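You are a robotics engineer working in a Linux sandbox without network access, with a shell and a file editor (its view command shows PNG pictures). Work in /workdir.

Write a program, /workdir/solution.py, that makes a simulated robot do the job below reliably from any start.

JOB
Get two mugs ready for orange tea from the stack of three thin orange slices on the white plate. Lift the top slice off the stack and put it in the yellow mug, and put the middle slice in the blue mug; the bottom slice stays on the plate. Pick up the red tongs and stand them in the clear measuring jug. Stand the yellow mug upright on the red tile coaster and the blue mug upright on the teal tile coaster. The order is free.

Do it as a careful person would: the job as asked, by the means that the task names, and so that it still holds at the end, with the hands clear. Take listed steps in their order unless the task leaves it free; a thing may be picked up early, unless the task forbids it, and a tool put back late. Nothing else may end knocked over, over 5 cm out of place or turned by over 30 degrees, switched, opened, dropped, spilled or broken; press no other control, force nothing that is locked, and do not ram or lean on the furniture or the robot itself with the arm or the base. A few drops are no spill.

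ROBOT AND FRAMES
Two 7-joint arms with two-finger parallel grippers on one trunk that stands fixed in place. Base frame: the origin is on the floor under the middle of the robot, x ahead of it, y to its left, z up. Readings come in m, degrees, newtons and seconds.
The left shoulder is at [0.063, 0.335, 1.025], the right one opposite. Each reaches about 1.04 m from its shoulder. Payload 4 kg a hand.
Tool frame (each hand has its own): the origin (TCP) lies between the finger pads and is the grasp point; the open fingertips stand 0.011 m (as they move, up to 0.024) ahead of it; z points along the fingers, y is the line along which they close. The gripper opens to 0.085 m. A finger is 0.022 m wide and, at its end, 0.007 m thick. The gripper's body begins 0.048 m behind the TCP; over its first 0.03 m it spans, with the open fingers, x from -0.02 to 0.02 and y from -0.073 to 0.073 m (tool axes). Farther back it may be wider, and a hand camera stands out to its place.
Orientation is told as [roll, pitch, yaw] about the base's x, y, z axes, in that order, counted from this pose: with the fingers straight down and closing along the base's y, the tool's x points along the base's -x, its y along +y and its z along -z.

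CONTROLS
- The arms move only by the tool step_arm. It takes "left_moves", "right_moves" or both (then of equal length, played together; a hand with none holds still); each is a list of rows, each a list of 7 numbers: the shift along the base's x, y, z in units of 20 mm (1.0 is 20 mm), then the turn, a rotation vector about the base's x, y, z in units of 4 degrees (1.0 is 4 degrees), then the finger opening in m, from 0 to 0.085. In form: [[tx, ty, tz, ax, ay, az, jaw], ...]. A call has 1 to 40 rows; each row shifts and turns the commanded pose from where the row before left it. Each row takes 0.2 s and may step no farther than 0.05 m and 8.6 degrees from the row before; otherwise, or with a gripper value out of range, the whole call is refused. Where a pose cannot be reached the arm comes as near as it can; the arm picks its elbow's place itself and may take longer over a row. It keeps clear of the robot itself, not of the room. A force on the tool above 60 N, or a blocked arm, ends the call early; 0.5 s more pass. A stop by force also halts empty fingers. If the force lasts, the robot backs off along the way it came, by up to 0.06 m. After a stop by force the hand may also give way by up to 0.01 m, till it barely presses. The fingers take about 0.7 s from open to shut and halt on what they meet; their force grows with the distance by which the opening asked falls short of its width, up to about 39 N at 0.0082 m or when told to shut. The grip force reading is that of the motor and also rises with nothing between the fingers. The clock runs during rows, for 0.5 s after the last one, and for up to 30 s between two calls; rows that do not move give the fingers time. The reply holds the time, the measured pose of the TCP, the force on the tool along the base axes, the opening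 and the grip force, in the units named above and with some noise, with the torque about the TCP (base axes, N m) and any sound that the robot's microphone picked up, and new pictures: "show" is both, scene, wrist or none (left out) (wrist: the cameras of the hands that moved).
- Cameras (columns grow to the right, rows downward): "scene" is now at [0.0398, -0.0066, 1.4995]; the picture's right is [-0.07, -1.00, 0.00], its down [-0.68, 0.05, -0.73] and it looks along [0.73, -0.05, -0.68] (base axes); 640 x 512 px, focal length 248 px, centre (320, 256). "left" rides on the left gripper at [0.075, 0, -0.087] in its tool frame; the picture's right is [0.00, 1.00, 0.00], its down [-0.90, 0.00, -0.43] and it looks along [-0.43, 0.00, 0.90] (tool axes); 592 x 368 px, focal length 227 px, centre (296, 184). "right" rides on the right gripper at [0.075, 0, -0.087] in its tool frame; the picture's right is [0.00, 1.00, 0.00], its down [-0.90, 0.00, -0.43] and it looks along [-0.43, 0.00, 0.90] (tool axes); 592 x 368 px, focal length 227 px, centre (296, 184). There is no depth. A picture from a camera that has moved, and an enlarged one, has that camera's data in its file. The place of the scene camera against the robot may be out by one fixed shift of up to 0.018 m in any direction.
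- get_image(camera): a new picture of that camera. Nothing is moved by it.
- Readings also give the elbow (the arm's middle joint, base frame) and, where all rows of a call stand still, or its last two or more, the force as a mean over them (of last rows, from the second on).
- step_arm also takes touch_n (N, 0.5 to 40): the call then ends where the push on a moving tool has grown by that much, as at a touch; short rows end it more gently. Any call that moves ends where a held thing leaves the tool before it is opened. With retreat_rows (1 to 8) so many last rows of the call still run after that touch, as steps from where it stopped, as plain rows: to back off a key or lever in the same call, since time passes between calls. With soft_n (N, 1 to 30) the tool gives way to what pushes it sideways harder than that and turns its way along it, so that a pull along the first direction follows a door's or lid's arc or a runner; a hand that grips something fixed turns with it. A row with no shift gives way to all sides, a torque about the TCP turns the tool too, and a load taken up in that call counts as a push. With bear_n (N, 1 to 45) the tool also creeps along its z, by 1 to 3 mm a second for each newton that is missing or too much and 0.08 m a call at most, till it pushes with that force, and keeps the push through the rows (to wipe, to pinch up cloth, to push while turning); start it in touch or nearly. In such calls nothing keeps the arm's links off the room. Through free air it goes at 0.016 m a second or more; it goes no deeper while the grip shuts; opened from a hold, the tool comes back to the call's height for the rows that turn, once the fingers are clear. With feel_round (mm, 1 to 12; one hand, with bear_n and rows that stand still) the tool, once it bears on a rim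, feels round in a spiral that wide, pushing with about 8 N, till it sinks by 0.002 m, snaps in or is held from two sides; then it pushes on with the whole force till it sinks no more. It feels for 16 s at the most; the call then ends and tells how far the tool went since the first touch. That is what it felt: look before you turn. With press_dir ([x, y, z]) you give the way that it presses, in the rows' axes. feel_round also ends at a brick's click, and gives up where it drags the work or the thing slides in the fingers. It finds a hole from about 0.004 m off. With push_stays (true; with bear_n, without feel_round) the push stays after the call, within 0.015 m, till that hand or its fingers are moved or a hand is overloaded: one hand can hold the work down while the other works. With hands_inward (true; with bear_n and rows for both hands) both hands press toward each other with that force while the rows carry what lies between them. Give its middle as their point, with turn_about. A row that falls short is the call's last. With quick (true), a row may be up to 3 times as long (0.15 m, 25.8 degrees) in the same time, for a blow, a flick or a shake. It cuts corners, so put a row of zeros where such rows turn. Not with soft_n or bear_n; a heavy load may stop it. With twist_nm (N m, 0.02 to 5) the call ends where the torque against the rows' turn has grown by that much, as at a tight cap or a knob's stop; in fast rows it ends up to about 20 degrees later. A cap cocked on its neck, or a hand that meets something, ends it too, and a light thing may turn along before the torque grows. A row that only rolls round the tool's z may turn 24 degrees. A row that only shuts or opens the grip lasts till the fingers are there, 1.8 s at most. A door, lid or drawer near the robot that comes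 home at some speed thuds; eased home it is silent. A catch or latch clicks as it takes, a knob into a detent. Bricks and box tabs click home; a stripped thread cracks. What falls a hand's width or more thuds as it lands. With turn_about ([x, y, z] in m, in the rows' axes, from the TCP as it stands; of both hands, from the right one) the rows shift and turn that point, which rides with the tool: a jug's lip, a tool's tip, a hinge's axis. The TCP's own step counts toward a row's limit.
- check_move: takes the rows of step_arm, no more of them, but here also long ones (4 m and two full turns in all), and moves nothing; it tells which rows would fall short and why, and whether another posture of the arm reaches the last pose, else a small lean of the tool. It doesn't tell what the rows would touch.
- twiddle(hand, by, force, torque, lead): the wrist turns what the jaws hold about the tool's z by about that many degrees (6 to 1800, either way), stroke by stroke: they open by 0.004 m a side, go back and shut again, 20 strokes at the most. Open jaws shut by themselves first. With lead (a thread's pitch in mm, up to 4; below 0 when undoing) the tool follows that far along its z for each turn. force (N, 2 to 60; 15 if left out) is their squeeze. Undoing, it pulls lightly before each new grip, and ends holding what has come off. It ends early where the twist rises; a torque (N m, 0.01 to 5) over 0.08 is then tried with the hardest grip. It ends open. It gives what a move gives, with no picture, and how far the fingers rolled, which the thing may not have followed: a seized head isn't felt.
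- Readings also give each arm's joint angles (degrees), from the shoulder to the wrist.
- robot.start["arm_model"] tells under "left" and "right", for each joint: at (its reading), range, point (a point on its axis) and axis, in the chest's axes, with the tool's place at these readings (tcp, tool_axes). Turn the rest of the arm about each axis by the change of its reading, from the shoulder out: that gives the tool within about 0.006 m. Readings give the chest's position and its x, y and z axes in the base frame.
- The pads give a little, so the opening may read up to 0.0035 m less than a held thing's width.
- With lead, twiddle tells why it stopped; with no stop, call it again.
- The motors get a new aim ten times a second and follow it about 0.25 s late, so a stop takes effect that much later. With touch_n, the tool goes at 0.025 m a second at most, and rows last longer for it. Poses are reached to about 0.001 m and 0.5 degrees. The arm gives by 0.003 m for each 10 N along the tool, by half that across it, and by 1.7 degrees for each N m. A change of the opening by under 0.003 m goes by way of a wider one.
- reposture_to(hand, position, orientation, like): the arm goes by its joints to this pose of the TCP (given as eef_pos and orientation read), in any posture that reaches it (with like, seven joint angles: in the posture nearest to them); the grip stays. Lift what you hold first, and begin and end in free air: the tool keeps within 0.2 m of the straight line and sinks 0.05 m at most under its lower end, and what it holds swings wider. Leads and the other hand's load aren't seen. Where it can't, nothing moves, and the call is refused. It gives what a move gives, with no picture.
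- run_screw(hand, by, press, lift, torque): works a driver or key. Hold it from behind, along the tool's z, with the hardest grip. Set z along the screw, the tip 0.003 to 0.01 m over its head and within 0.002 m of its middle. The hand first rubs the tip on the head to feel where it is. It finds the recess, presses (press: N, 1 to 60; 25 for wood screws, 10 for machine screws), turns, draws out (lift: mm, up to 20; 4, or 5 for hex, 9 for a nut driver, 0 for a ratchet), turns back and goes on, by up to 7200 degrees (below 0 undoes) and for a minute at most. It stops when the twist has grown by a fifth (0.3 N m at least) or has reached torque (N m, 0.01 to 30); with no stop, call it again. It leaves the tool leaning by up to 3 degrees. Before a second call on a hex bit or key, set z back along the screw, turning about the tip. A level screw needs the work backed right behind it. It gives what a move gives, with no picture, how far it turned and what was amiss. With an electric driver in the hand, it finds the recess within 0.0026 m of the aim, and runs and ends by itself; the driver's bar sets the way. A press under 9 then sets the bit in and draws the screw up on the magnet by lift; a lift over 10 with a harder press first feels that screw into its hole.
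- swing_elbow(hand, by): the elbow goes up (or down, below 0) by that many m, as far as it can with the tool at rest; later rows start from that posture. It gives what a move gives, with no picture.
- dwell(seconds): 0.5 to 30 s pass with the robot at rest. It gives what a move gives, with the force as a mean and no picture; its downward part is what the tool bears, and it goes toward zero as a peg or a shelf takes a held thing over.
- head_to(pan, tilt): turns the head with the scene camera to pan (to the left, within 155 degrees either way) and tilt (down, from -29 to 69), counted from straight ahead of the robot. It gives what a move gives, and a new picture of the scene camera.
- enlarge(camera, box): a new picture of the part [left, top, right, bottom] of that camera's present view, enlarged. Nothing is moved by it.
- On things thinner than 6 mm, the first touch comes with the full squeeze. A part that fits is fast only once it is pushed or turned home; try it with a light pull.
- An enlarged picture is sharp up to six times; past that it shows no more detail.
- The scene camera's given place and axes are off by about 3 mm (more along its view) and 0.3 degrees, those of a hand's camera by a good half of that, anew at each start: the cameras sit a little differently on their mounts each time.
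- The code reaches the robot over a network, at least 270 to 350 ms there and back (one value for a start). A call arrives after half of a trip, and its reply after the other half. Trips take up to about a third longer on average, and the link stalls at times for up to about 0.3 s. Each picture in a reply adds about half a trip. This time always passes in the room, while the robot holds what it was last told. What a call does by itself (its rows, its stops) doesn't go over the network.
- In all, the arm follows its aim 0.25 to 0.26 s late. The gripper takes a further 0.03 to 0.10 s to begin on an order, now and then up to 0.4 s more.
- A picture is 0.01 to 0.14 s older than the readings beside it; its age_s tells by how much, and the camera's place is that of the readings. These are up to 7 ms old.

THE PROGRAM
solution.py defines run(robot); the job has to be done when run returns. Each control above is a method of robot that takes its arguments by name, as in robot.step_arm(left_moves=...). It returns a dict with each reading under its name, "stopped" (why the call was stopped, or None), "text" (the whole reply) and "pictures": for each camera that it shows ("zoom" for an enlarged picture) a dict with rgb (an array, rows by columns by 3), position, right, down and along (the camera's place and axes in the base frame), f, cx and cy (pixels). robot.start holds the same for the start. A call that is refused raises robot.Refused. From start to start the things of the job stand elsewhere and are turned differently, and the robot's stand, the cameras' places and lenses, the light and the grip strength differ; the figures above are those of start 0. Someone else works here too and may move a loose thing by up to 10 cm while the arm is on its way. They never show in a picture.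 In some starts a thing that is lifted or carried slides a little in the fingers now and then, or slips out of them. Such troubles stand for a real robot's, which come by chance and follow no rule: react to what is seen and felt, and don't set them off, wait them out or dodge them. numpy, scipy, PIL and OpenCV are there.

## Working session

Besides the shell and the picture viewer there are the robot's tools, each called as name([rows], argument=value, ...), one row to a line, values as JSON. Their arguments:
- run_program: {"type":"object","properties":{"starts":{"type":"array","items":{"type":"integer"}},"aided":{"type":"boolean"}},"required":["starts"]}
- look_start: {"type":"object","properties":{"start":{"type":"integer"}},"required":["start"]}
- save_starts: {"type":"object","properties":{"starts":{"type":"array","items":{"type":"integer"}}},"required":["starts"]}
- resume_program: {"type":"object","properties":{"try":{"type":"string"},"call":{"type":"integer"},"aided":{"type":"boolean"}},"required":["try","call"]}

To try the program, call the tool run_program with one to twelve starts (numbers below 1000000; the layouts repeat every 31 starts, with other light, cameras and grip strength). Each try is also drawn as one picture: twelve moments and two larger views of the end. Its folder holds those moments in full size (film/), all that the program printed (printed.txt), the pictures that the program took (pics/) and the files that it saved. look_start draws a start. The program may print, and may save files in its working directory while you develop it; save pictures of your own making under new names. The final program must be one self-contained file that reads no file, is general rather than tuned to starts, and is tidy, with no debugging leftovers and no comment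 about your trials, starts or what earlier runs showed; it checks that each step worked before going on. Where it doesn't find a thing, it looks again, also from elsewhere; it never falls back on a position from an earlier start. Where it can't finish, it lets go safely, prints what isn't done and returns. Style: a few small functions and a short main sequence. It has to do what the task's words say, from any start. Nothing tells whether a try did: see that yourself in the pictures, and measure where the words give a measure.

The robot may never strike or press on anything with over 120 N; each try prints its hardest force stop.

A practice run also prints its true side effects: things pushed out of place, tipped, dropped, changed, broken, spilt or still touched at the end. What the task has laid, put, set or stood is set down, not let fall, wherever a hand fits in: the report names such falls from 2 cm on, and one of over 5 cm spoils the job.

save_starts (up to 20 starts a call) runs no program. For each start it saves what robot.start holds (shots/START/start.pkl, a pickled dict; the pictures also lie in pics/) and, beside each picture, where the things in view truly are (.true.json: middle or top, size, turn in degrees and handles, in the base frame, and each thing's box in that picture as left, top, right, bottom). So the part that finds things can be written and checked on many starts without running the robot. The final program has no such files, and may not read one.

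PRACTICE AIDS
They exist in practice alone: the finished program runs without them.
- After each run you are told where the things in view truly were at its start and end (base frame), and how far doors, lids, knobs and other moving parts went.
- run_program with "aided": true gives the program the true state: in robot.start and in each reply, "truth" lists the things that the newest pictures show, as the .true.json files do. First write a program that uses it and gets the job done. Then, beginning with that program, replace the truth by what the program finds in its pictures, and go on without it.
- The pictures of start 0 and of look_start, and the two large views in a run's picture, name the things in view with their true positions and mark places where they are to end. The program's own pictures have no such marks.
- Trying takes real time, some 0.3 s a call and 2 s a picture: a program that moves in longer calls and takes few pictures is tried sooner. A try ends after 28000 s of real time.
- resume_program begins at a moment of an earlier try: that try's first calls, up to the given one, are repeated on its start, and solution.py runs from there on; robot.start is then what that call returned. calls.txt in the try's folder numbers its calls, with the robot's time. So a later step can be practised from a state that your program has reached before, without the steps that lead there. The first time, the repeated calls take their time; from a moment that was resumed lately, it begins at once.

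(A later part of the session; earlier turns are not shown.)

View /workdir/v/sc0.png

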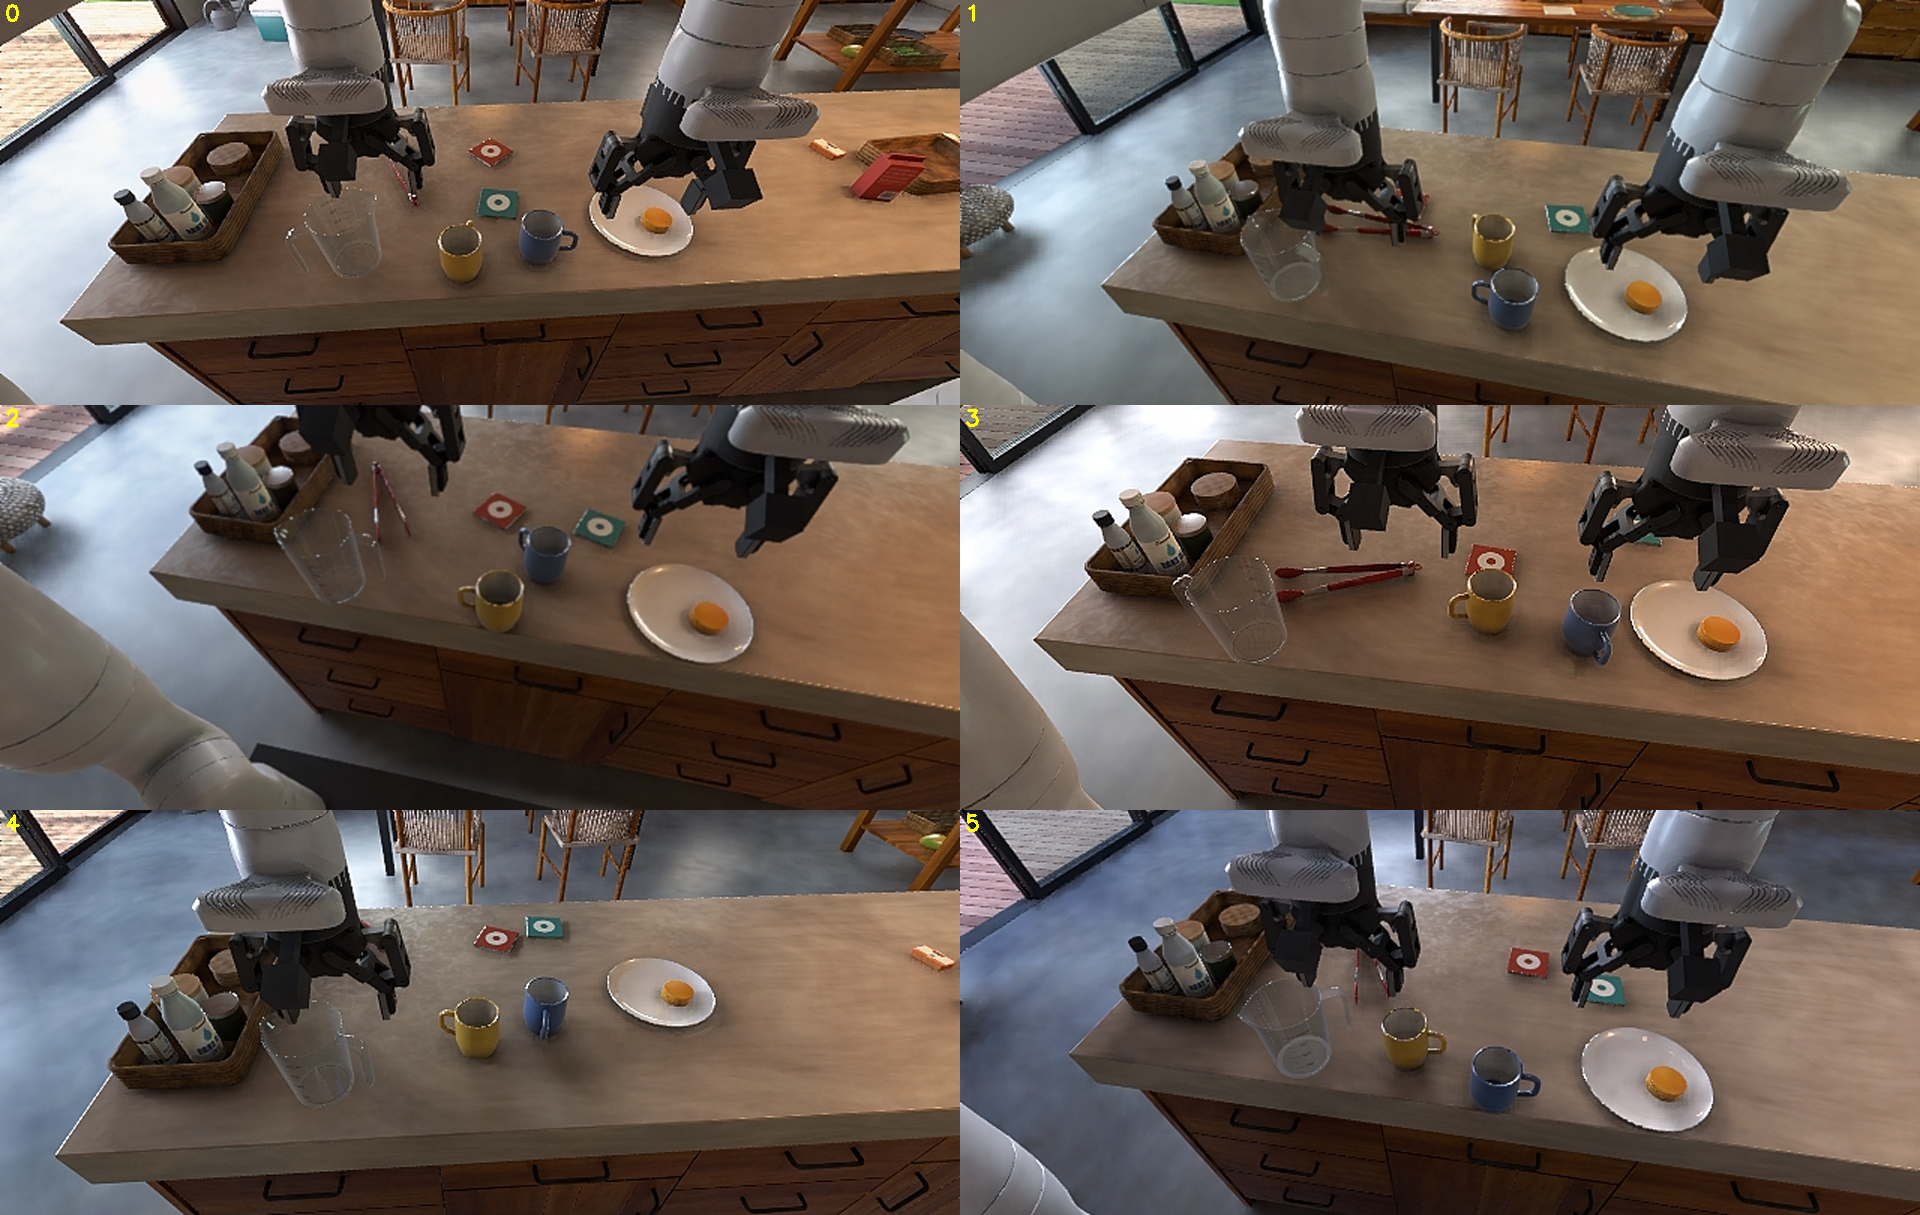

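View /workdir/v/sc1.png

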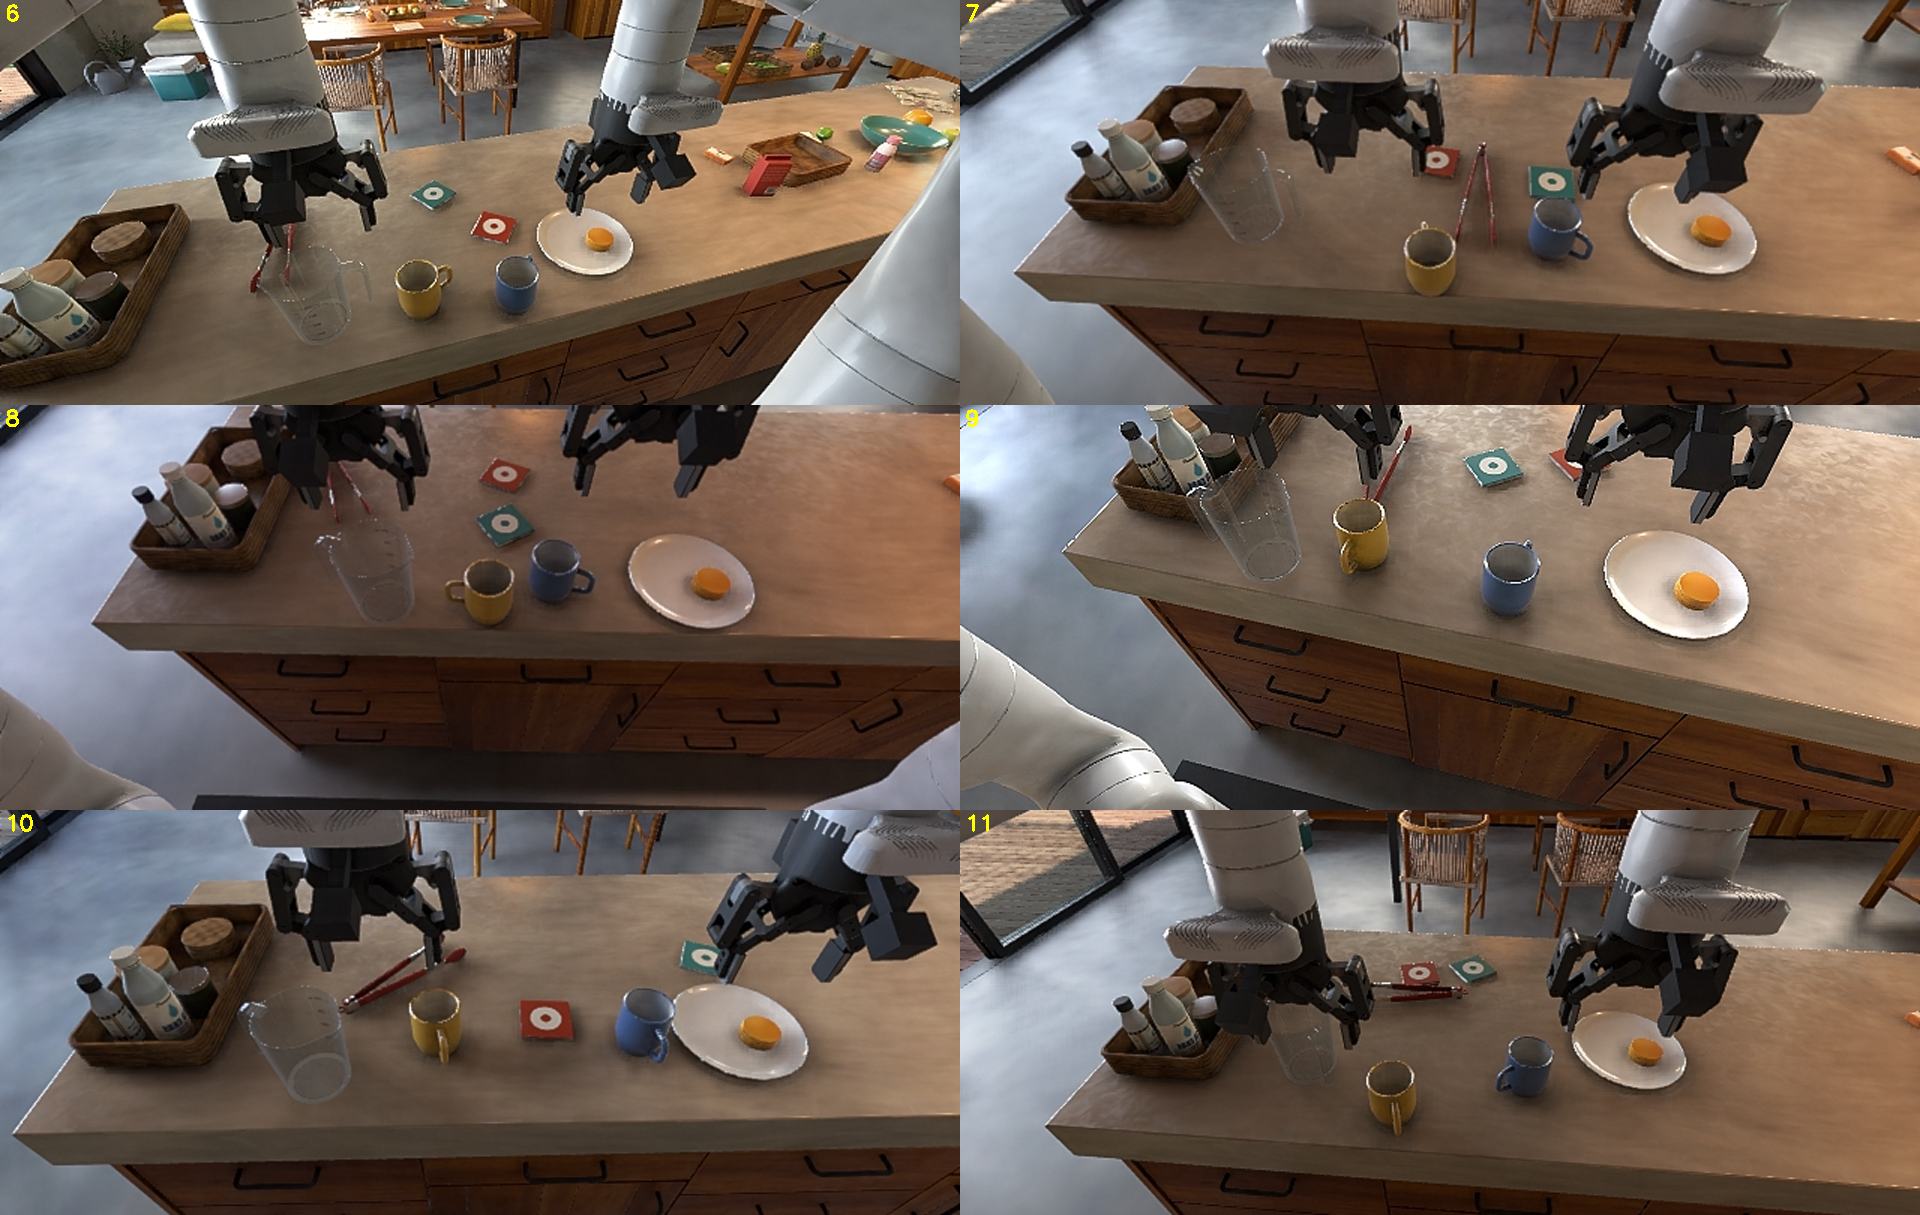

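```bash
cd /workdir && cat > base.py <<'E'
import numpy as np, pickle, time
from scipy.spatial.transform import Rotation as Rot
R0=np.diag([-1.,1,-1])
def rpy(r,p,y): return Rot.from_euler('xyz',[r,p,y],degrees=True).as_matrix()@R0
class Bot:
    def __init__(s,robot):
        s.r=robot; s.s=dict(robot.start); s.jaw={'left':.085,'right':.085}; s.truth=robot.start.get('truth'); s.n=0
    def upd(s,o):
        s.s.update(o); return o
    def pos(s,h): return np.array(s.s[h+'_eef_pos'])
    def rot(s,h): return rpy(*s.s[h+'_orientation'])
    def rows(s,h,p,R,jaw,step=.04,turn=7,n=None):
        d=np.array(p)-s.pos(h); w=Rot.from_matrix(R@s.rot(h).T).as_rotvec(degrees=True)
        n=n or int(max(1,np.ceil(np.linalg.norm(d)/step),np.ceil(np.linalg.norm(w)/turn)))
        return [[*map(float,d/n/.02),*map(float,w/n/4),jaw]]*n
    def go(s,h,p,R=None,jaw=None,step=.04,turn=7,**kw):
        if jaw is not None: s.jaw[h]=jaw
        R=s.rot(h) if R is None else R
        rows=s.rows(h,p,R,s.jaw[h],step,turn)
        for i in range(0,len(rows),40):
            o=s.upd(s.r.step_arm(**{h+'_moves':rows[i:i+40]},**kw))
            if o['stopped']: break
        print('go',h,np.round(p,4),'->',s.pos(h),s.s[h+'_orientation'],s.s[h+'_force'],s.s[h+'_width'],s.s[h+'_gripper_force'],o['stopped'],'t',s.s['clock'],flush=True)
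        return o
    def grip(s,h,j):
        s.jaw[h]=j
        o=s.upd(s.r.step_arm(**{h+'_moves':[[0]*6+[j]]*3}))
        print('grip',h,j,s.s[h+'_width'],s.s[h+'_gripper_force'],s.s[h+'_force'],o['stopped']); return o
    def pic(s,c,box=None):
        t=time.time()
        o=s.r.get_image(camera=c) if box is None else s.r.enlarge(camera=c,box=box)
        print('pic',c,box,round(time.time()-t,1),[ (k,v['rgb'].shape,v['f'],v['cx'],v['cy']) for k,v in o['pictures'].items()])
        return o
E
cat > explore1.py <<'E'
def run(robot):
    b=Bot(robot)
    print(robot.start['truth'])
    S=np.array([.56,-.27,.904]); Y=np.array([.632,.03]); 
    o=b.go('left',[.35,.55,1.25]); print(o['text'])
    b.go('right',[.35,-.55,1.25])
    o=robot.head_to(pan=0,tilt=45); print(o['text']); print(o.keys())
    o=b.pic('scene',[160,150,480,350]); print(o['text'])
    b.pic('scene',[160,200,280,320])
    o=robot.check_move(right_moves=b.rows('right',[.98,-.22,.95],R0,.085,n=5)); print(o['text']); print({k:v for k,v in o.items() if k not in('text','truth','pictures')})
    b.go('left',[.56,.386,1.15]); b.pic('left')
    b.go('left',[.70,.285,1.05]); b.pic('left'); b.pic('left',[100,0,492,244])
    b.go('left',[.70,.285,1.2])
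    b.go('left',[.35,.55,1.25])
    b.go('right',[.56,-.27,1.1]); b.pic('right')
    b.go('right',[.56,-.27,.96]); b.pic('right')
    # feel the stack with shut fingers
    b.grip('right',0)
    b.go('right',[.56,-.27,.94]); b.pic('right')
    b.go('right',[.56,-.27,.90],step=.002,touch_n=3)
    b.go('right',[.56,-.27,.96])
    b.grip('right',.085); b.grip('right',.056)
    b.go('right',[.56,-.27,.93])
    b.go('right',[.56,-.39,.93],rpy(0,0,90))
    b.go('right',[.56,-.27,1.0],rpy(0,0,0),jaw=.075)
    b.go('right',[.56,-.27,.94])
    b.go('right',[.56,-.27,.917],step=.01); b.pic('right')
    b.grip('right',.054); b.pic('right')
    b.go('right',[.56,-.27,.95],step=.01); b.pic('right'); b.pic('scene',[340,200,460,320])
    b.go('right',[.56,-.27,1.03])
    b.go('right',[.62,-.03,1.03])
    o=b.pic('right'); print(o['truth'])
E
cat base.py explore1.py > solution.py
```

```text
(no output)
```

run_program(starts=[1], aided=true)

```text
start 1: the program ran to its end; ended at 60 s after 38 calls; force stops 0; side effects: slice is still touched; picture: runs/002_start1/film.png
truly, at the start (base frame, m): orange slice middle [0.56, -0.27, 0.9], turned 90.0 degrees; mug middle [0.632, 0.03, 0.92], turned 42.0 degrees; orange slice middle [0.56, -0.27, 0.892], turned 90.0 degrees; mug middle [0.487, -0.009, 0.92], turned 83.0 degrees; tongs middle [0.642, 0.285, 0.89], turned 90.0 degrees; measuring jug middle [0.48, 0.386, 0.947], turned -112.0 degrees; tile coaster middle [0.751, 0.236, 0.879], turned -95.0 degrees; tile coaster middle [0.768, -0.148, 0.879], turned -84.0 degrees; orange slice middle [0.56, -0.27, 0.884], turned 90.0 degrees; fruit plate middle [0.577, -0.24, 0.884], turned 90.0 degrees
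truly, at the end (base frame, m): orange slice middle [0.601, -0.108, 1.011], turned 90.0 degrees; mug middle [0.632, 0.03, 0.92], turned 42.0 degrees; orange slice middle [0.56, -0.27, 0.892], turned 90.0 degrees; mug middle [0.487, -0.009, 0.92], turned 83.0 degrees; tongs middle [0.642, 0.285, 0.89], turned 90.0 degrees; measuring jug middle [0.48, 0.386, 0.947], turned -112.0 degrees; tile coaster middle [0.751, 0.236, 0.879], turned -95.0 degrees; tile coaster middle [0.768, -0.148, 0.879], turned -84.0 degrees; fruit plate middle [0.577, -0.24, 0.884], turned 90.0 degrees; orange slice middle [0.56, -0.27, 0.884], turned 90.0 degrees; hand gel bottle middle [0.585, 0.61, 0.975], turned -18.0 degrees; repellent bottle middle [0.58, 0.685, 0.953], turned 16.0 degrees; tea tin lid middle [0.652, 0.59, 0.948], turned 90.0 degrees; plate drawer middle [0.665, -0.056, 0.64], slid to 0.0 (shut 0.0, open 0.425); candle jar lid middle [0.675, 0.67, 0.97], turned 90.0 degrees; tea tin middle [0.652, 0.59, 0.914], turned 90.0 degrees
truly, parts that move: plate drawer slides from 0 (shut) to 425 (open) mm: 0 at the start, 0 to 0 on the way, 0 at the end
   1.0301] [-0.1, -0.1, -0.1] [-0.3, 0.0, -0.8] 0.0563 5.3 None t 59.8
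pic right None 2.5 [('right', (368, 592, 3), 226.9, 296.0, 184.0)]
[{'name': 'orange slice', 'centre': [0.601, -0.108, 1.011], 'size': [0.06, 0.06, 0.008], 'yaw': 90.0, 'tilt': 0, 'foot_top_z': [1.007, 1.016]}, {'name': 'mug', 'centre': [0.632, 0.03, 0.92], 'size': [0.117, 0.078, 0.09], 'yaw': 42.0, 'tilt': 0, 'foot_top_z': [0.875, 0.965]}, {'name': 'orange slice', 'centre': [0.56, -0.27, 0.892], 'size': [0.06, 0.06, 0.008], 'yaw': 90.0, 'tilt': 0, 'foot_top_z': [0.888, 0.896]}, {'name': 'mug', 'centre': [0.487, -0.009, 0.92], 'size': [0.117, 0.078, 0.09], 'yaw': 83.0, 'tilt': 0, 'foot_top_z': [0.875, 0.965]}, {'name': 'tongs', 'centre': [0.642, 0.285, 0.89], 'size': [0.269, 0.045, 0.03], 'yaw': 90.0, 'tilt': 0, 'foot_top_z': [0.875, 0.905], 'handles': [[0.657, 0.253, 0.89]]}, {'name': 'measuring jug', 'centre': [0.48, 0.386, 0.947], 'size': [0.173, 0.12, 0.145], 'yaw': -112.0, 'tilt': 0, 'foot_top_z': [0.875, 1.02], 'handles': [[0.45, 0.311, 0.955]]}, {'name': 'tile coaster', 'centre': [0.751, 0.236, 0.879], 'size': [0.09, 0.09, 0.008], 'yaw': -95.0, 'tilt': 0, 'foot_top_z': [0.875, 0.883]}, {'name': 'tile coaster', 'centre': [0.768, -0.148, 0.879], 'size': [0.09, 0.09, 0.008], 'yaw': -84.0, 'tilt': 0, 'foot_top_z': [0.875, 0.883]}, {'name': 'fruit plate', 'centre': [0.577, -0.24, 0.884], 'size': [0.22, 0.22, 0.017], 'yaw': 90.0, 'tilt': 0, 'foot_top_z': [0.875, 0.892]}, {'name': 'orange slice', 'centre': [0.56, -0.27, 0.884], 'size': [0.06, 0.06, 0.008], 'yaw': 90.0, 'tilt': 0, 'foot_top_z': [0.88, 0.888]}, {'name': 'hand gel bottle', 'centre': [0.585, 0.61, 0.975], 'size': [0.054, 0.054, 0.185], 'yaw': -18.0, 'tilt': 0, 'foot_top_z': [0.883, 1.068]}, {'name': 'repellent bottle', 'centre': [0.58, 0.685, 0.953], 'size': [0.038, 0.038, 0.14], 'yaw': 16.0, 'tilt': 0, 'foot_top_z':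 [0.883, 1.023]}, {'name': 'tea tin lid', 'centre': [0.652, 0.59, 0.948], 'size': [0.062, 0.062, 0.015], 'yaw': 90.0, 'tilt': 0, 'foot_top_z': [0.941, 0.956]}, {'name': 'plate drawer', 'centre': [0.665, -0.056, 0.64], 'handles': [[0.407, -0.056, 0.68]], 'moves': 'slides', 'axis': [-1.0, 0.0, 0.0], 'now': 0.0, 'shut_open': [0.0, 0.425]}, {'name': 'candle jar lid', 'centre': [0.675, 0.67, 0.97], 'size': [0.082, 0.082, 0.015], 'yaw': 90.0, 'tilt': 0, 'foot_top_z': [0.963, 0.978]}, {'name': 'tea tin', 'centre': [0.652, 0.59, 0.914], 'size': [0.06, 0.06, 0.062], 'yaw': 90.0, 'tilt': 0, 'foot_top_z': [0.883, 0.945]}]
```

```bash
cd /workdir && ls runs/002_start1 runs/002_start1/pics runs/002_start1/film; cut -c1-400 runs/002_start1/printed.txt | grep -v "^\[{"; head -5 runs/002_start1/calls.txt
```

```text
runs/002_start1:
calls.txt
film
film.png
pics
printed.txt
solution.py

runs/002_start1/film:
00_0s.png
01_9s.png
02_10s.png
03_17s.png
04_25s.png
05_30s.png
06_36s.png
07_43s.png
08_48s.png
09_53s.png
10_60s.png
11_60s.png

runs/002_start1/pics:
000_left.json
000_left.png
000_right.json
000_right.png
000_scene.json
000_scene.png
004_scene.json
004_scene.png
005_zoom.json
005_zoom.png
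006_zoom.json
006_zoom.png
009_left.json
009_left.png
012_left.json
012_left.png
013_zoom.json
013_zoom.png
018_right.json
018_right.png
020_right.json
020_right.png
024_right.json
024_right.png
037_right.json
037_right.png
040_right.json
040_right.png
042_right.json
042_right.png
043_zoom.json
043_zoom.png
047_right.json
047_right.png
go left [0.35 0.55 1.25] -> [0.3478 0.4856 1.2425] [-0.1, 0.0, 0.0] [0.4, 0.0, 0.2] 0.0853 0.1 None t 4.3
clock: 4.3
left_eef_pos: [0.3478, 0.4856, 1.2425]
left_orientation: [-0.1, 0.0, 0.0]
left_force: [0.4, 0.0, 0.2]
left_wrist_torque: [0.0, 0.0, -0.01]
left_width: 0.0853
left_gripper_force: 0.1
left_joint angles: [90.6, -26.7, 73.6, 67.2, 29.0, 117.7, 175.5]
left_elbow: [0.0737, 0.5147, 1.4061]
left hand out of reach, approached as far as the arm can: row 9 (row 9: joint 6, 7 at its end (1 is at the shoulder); short by 0.029 m and 0.0 degrees)
right_eef_pos: [0.3464, -0.1466, 1.2114]
right_orientation: [0.0, 0.0, 0.0]
right_force: [0.3, -0.3, -0.6]
right_wrist_torque: [0.03, 0.02, 0.03]
right_width: 0.085
right_gripper_force: 0.1
right_joint angles: [29.3, 4.9, -3.5, 71.1, 0.3, 104.1, 147.3]
right_elbow: [0.0916, -0.3191, 1.4404]
left joints allow a turn about the tool's z of: [0.0, -360.0]
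chest position: [0.0, -0.0001, 1.0248]
chest axes: [[1.0, 0.0, 0.0], [0.0, 1.0, 0.0], [0.0, 0.0, 1.0]]
head pan, tilt: [10.5, 39.2]
go right [ 0.35 -0.55  1.25] -> [ 0.3485 -0.4894  1.2416] [0.1, -0.1, 0.0] [-0.1, 0.3, 0.5] 0.085 0.0 None t 8.5
clock: 10.0
left_eef_pos: [0.3477, 0.4853, 1.2426]
left_orientation: [0.0, 0.0, 0.0]
left_force: [-0.9, -0.1, 0.0]
left_wrist_torque: [0.03, -0.02, 0.02]
left_width: 0.0853
left_gripper_force: 0.1
left_joint angles: [90.5, -26.6, 73.5, 67.2, 29.0, 117.6, 175.5]
left_elbow: [0.0737, 0.5147, 1.4061]
right_eef_pos: [0.3485, -0.4892, 1.2417]
right_orientation: [0.0, -0.1, 0.0]
right_force: [-0.8, 1.0, -0.3]
right_wrist_torque: [-0.01, 0.0, -0.01]
right_width: 0.085
right_gripper_force: 0.1
right_joint angles: [90.7, -27.2, 73.4, 67.2, 29.6, 117.6, 175.5]
right_elbow: [0.0741, -0.5141, 1.4045]
chest position: [0.0, -0.0001, 1.0248]
chest axes: [[1.0, 0.0, 0.0], [0.0, 1.0, 0.0], [0.0, 0.0, 1.0]]
head pan, tilt: [0.0, 45.1]
dict_keys(['stopped', 'text', 'clock', 'left_eef_pos', 'left_orientation', 'left_force', 'left_wrist_torque', 'left_width', 'left_gripper_force', 'left_joint angles', 'left_elbow', 'right_eef_pos', 'right_orientation', 'right_force', 'right_wrist_torque', 'right_width', 'right_gripper_force', 'right_joint angles', 'right_elbow', 'chest position', 'chest axes', 'head pan, tilt', 'truth', 'pictures'
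pic scene [160, 150, 480, 350] 1.8 [('zoom', (512, 640, 3), 524.7, 320.0, 268.0)]
2.00 times; it has an f, cx and cy of its own
pic scene [160, 200, 280, 320] 1.8 [('zoom', (512, 640, 3), 1119.4, 746.7, 238.9)]
right hand would fall short: row 3, 4, 5 (row 3: joint 6, 7 at its end (1 is at the shoulder); short by 0.036 m and 0.0 degrees; no clear posture reaches the last pose from here)
{'stopped': None, 'right hand would fall short': 'row 3, 4, 5 (row 3: joint 6, 7 at its end (1 is at the shoulder); short by 0.036 m and 0.0 degrees; no clear posture reaches the last pose from here)'}
go left [0.56  0.386 1.15 ] -> [0.56   0.3837 1.1452] [0.0, 0.0, 0.1] [0.1, 0.5, 0.2] 0.0853 0.1 None t 14.0
pic left None 1.8 [('left', (368, 592, 3), 226.9, 296.0, 184.0)]
go left [0.7   0.285 1.05 ] -> [0.6997 0.2863 1.0566] [0.0, -0.2, 0.1] [-0.2, 0.7, -0.1] 0.0853 0.0 None t 17.1
pic left None 2.2 [('left', (368, 592, 3), 226.9, 296.0, 184.0)]
pic left [100, 0, 492, 244] 1.9 [('zoom', (368, 592, 3), 342.3, 296.0, 277.5)]
go left [0.7   0.285 1.2  ] -> [0.6984 0.2846 1.0698] [-0.1, -0.4, 0.1] [-0.4, 0.1, 0.0] 0.0853 0.1 None t 20.4
go left [0.35 0.55 1.25] -> [0.3956 0.5141 1.2268] [-0.1, -0.7, 0.4] [-0.4, 0.7, 0.0] 0.0853 0.1 None t 24.4
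go right [ 0.56 -0.27  1.1 ] -> [ 0.5613 -0.2714  1.0998] [-0.1, -0.2, -0.1] [1.0, -0.3, -0.1] 0.085 0.0 None t 27.2
pic right None 1.9 [('right', (368, 592, 3), 226.9, 296.0, 184.0)]
go right [ 0.56 -0.27  0.96] -> [ 0.5594 -0.2678  0.9613] [-0.1, -0.3, -0.1] [-0.9, -0.2, 0.0] 0.085 0.0 None t 29.4
pic right None 1.9 [('right', (368, 592, 3), 226.9, 296.0, 184.0)]
grip right 0 0.0 25.4 [0.2, -0.4, 0.0] None
go right [ 0.56 -0.27  0.94] -> [ 0.5588 -0.271   0.94  ] [-0.1, -0.3, -0.1] [0.5, 1.0, 0.6] 0.0 26.0 None t 33.2
pic right None 2.0 [('right', (368, 592, 3), 226.9, 296.0, 184.0)]
go right [ 0.56 -0.27  0.9 ] -> [ 0.5592 -0.2716  0.9271] [-0.1, -0.3, -0.1] [-0.3, 0.7, 2.0] 0.0 22.5 stopped in row 8 (right hand): the force on the tool changed by as much as was asked; the commanded pose now lies on the row's line, as far along as the tool got t 36.2
go right [ 0.56 -0.27  0.96] -> [ 0.5616 -0.2693  0.961 ] [0.0, -0.4, -0.1] [0.6, 0.6, 0.1] 0.0 25.5 None t 37.3
grip right 0.085 0.0853 0.1 [-0.4, -0.7, 0.2] None
grip right 0.056 0.0562 0.0 [-0.8, -0.3, -0.5] None
go right [ 0.56 -0.27  0.93] -> [ 0.5607 -0.2689  0.9294] [-0.1, -0.3, -0.1] [-1.0, -0.6, -0.1] 0.0562 0.1 None t 42.5
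go right [ 0.56 -0.39  0.93] -> [ 0.5586 -0.3388  0.9294] [-0.2, -0.1, 50.8] [0.0, 0.1, 0.7] 0.0562 0.1 None t 45.3
go right [ 0.56 -0.27  1.  ] -> [ 0.5582 -0.2695  1.0001] [-0.2, 0.0, -0.3] [0.2, 0.9, -0.3] 0.0753 0.0 None t 47.7
go right [ 0.56 -0.27  0.94] -> [ 0.5607 -0.2676  0.9401] [-0.2, -0.1, -0.2] [-0.2, 0.1, 0.0] 0.0753 0.0 None t 49.1
go right [ 0.56  -0.27   0.917] -> [ 0.561  -0.272   0.9185] [-0.1, 0.0, -0.1] [0.4, 0.6, -0.7] 0.0753 0.1 None t 50.6
pic right None 2.0 [('right', (368, 592, 3), 226.9, 296.0, 184.0)]
grip right 0.054 0.0563 5.2 [0.4, -0.6, 1.4] None
pic right None 3.0 [('right', (368, 592, 3), 226.9, 296.0, 184.0)]
go right [ 0.56 -0.27  0.95] -> [ 0.5589 -0.2705  0.9494] [-0.1, -0.1, -0.1] [0.2, 1.0, 0.2] 0.0563 5.2 None t 55.4
pic right None 2.1 [('right', (368, 592, 3), 226.9, 296.0, 184.0)]
pic scene [340, 200, 460, 320] 2.7 [('zoom', (512, 640, 3), 1119.4, -21.3, 238.9)]
go right [ 0.56 -0.27  1.03] -> [ 0.561  -0.2702  1.029 ] [0.0, -0.2, 0.0] [1.0, 0.2, 0.7] 0.0563 5.4 None t 57.9
go right [ 0.62 -0.03  1.03] -> [ 0.602  -0.108   1.0301] [-0.1, -0.1, -0.1] [-0.3, 0.0, -0.8] 0.0563 5.3 None t 59.8
pic right None 2.5 [('right', (368, 592, 3), 226.9, 296.0, 184.0)]
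1 4.3 s step_arm
2 8.5 s step_arm
3 10.0 s head_to
4 10.5 s enlarge
5 11.0 s enlarge
```

View /workdir/runs/002_start1/film.png

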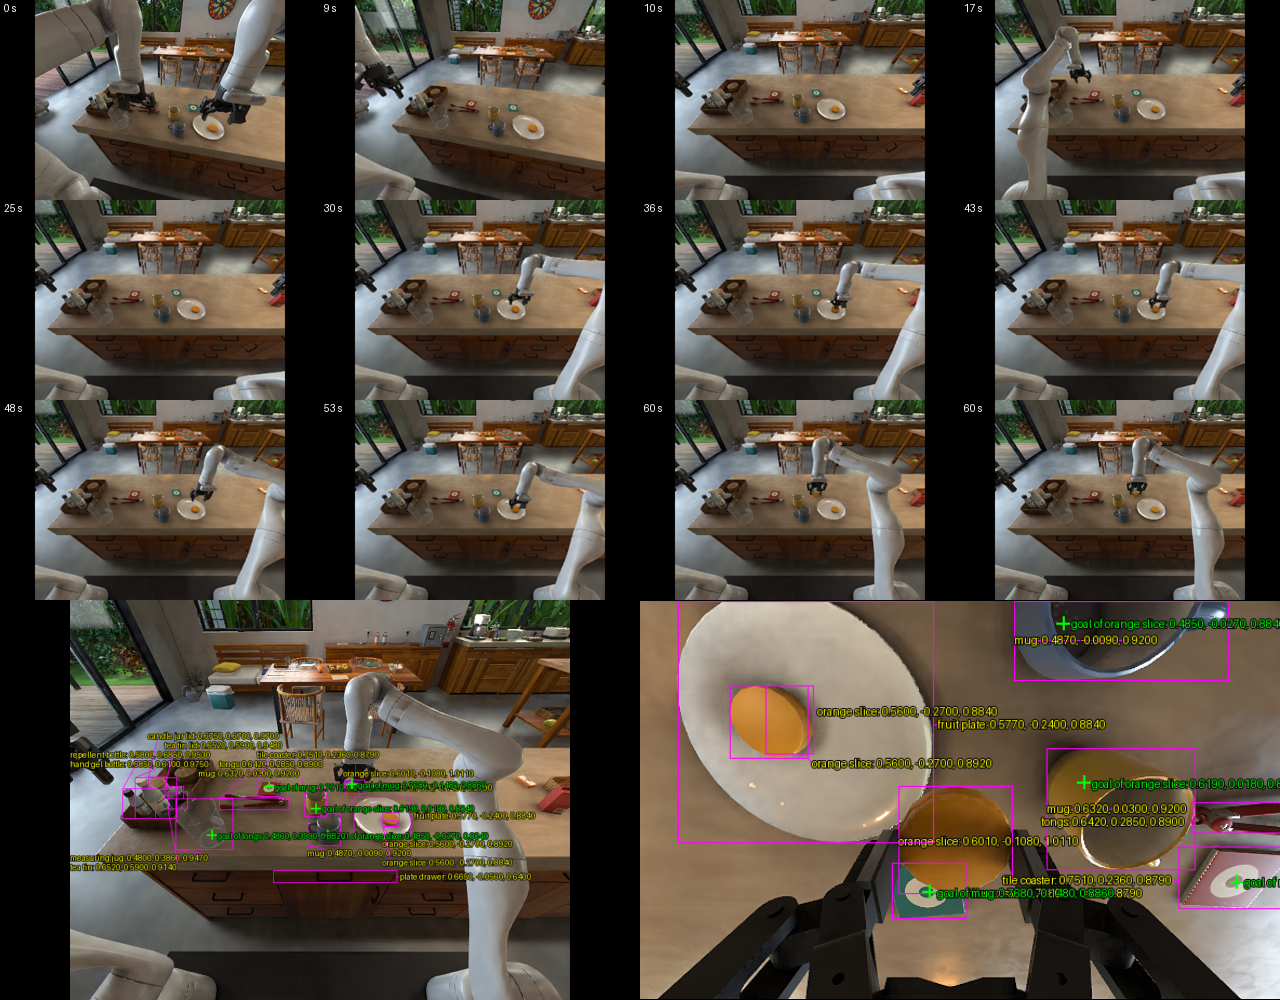

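```bash
cd /workdir && cat > mont.py <<'E'
import sys,cv2,numpy as np
def mont(files,out,cols=3,w=None):
    ims=[]
    for f in files:
        im=cv2.imread(f) if isinstance(f,str) else f
        if w: im=cv2.resize(im,(w,int(im.shape[0]*w/im.shape[1])),interpolation=cv2.INTER_AREA if w<im.shape[1] else cv2.INTER_CUBIC)
        if isinstance(f,str): cv2.putText(im,'/'.join(f.split('/')[-3::2])[:-4],(4,14),0,0.45,(0,255,255),1)
        ims.append(im)
    H=max(i.shape[0] for i in ims); W=max(i.shape[1] for i in ims)
    rows=[]
    for r in range(0,len(ims),cols):
        h=max(i.shape[0] for i in ims[r:r+cols])
        row=np.zeros((h,W*cols,3),np.uint8)
        for j,i in enumerate(ims[r:r+cols]): row[:i.shape[0],j*W:j*W+i.shape[1]]=i
        rows.append(row)
    cv2.imwrite(out,np.vstack(rows))
if __name__=='__main__':
    mont(sys.argv[3:],sys.argv[1],int(sys.argv[2]))
E
P=runs/002_start1/pics; python3 mont.py v/a.png 3 $P/005_zoom.png $P/006_zoom.png $P/043_zoom.png $P/009_left.png $P/012_left.png $P/013_zoom.png $P/018_right.png $P/020_right.png $P/024_right.png $P/037_right.png $P/040_right.png $P/042_right.png
```

```text
(no output)
```

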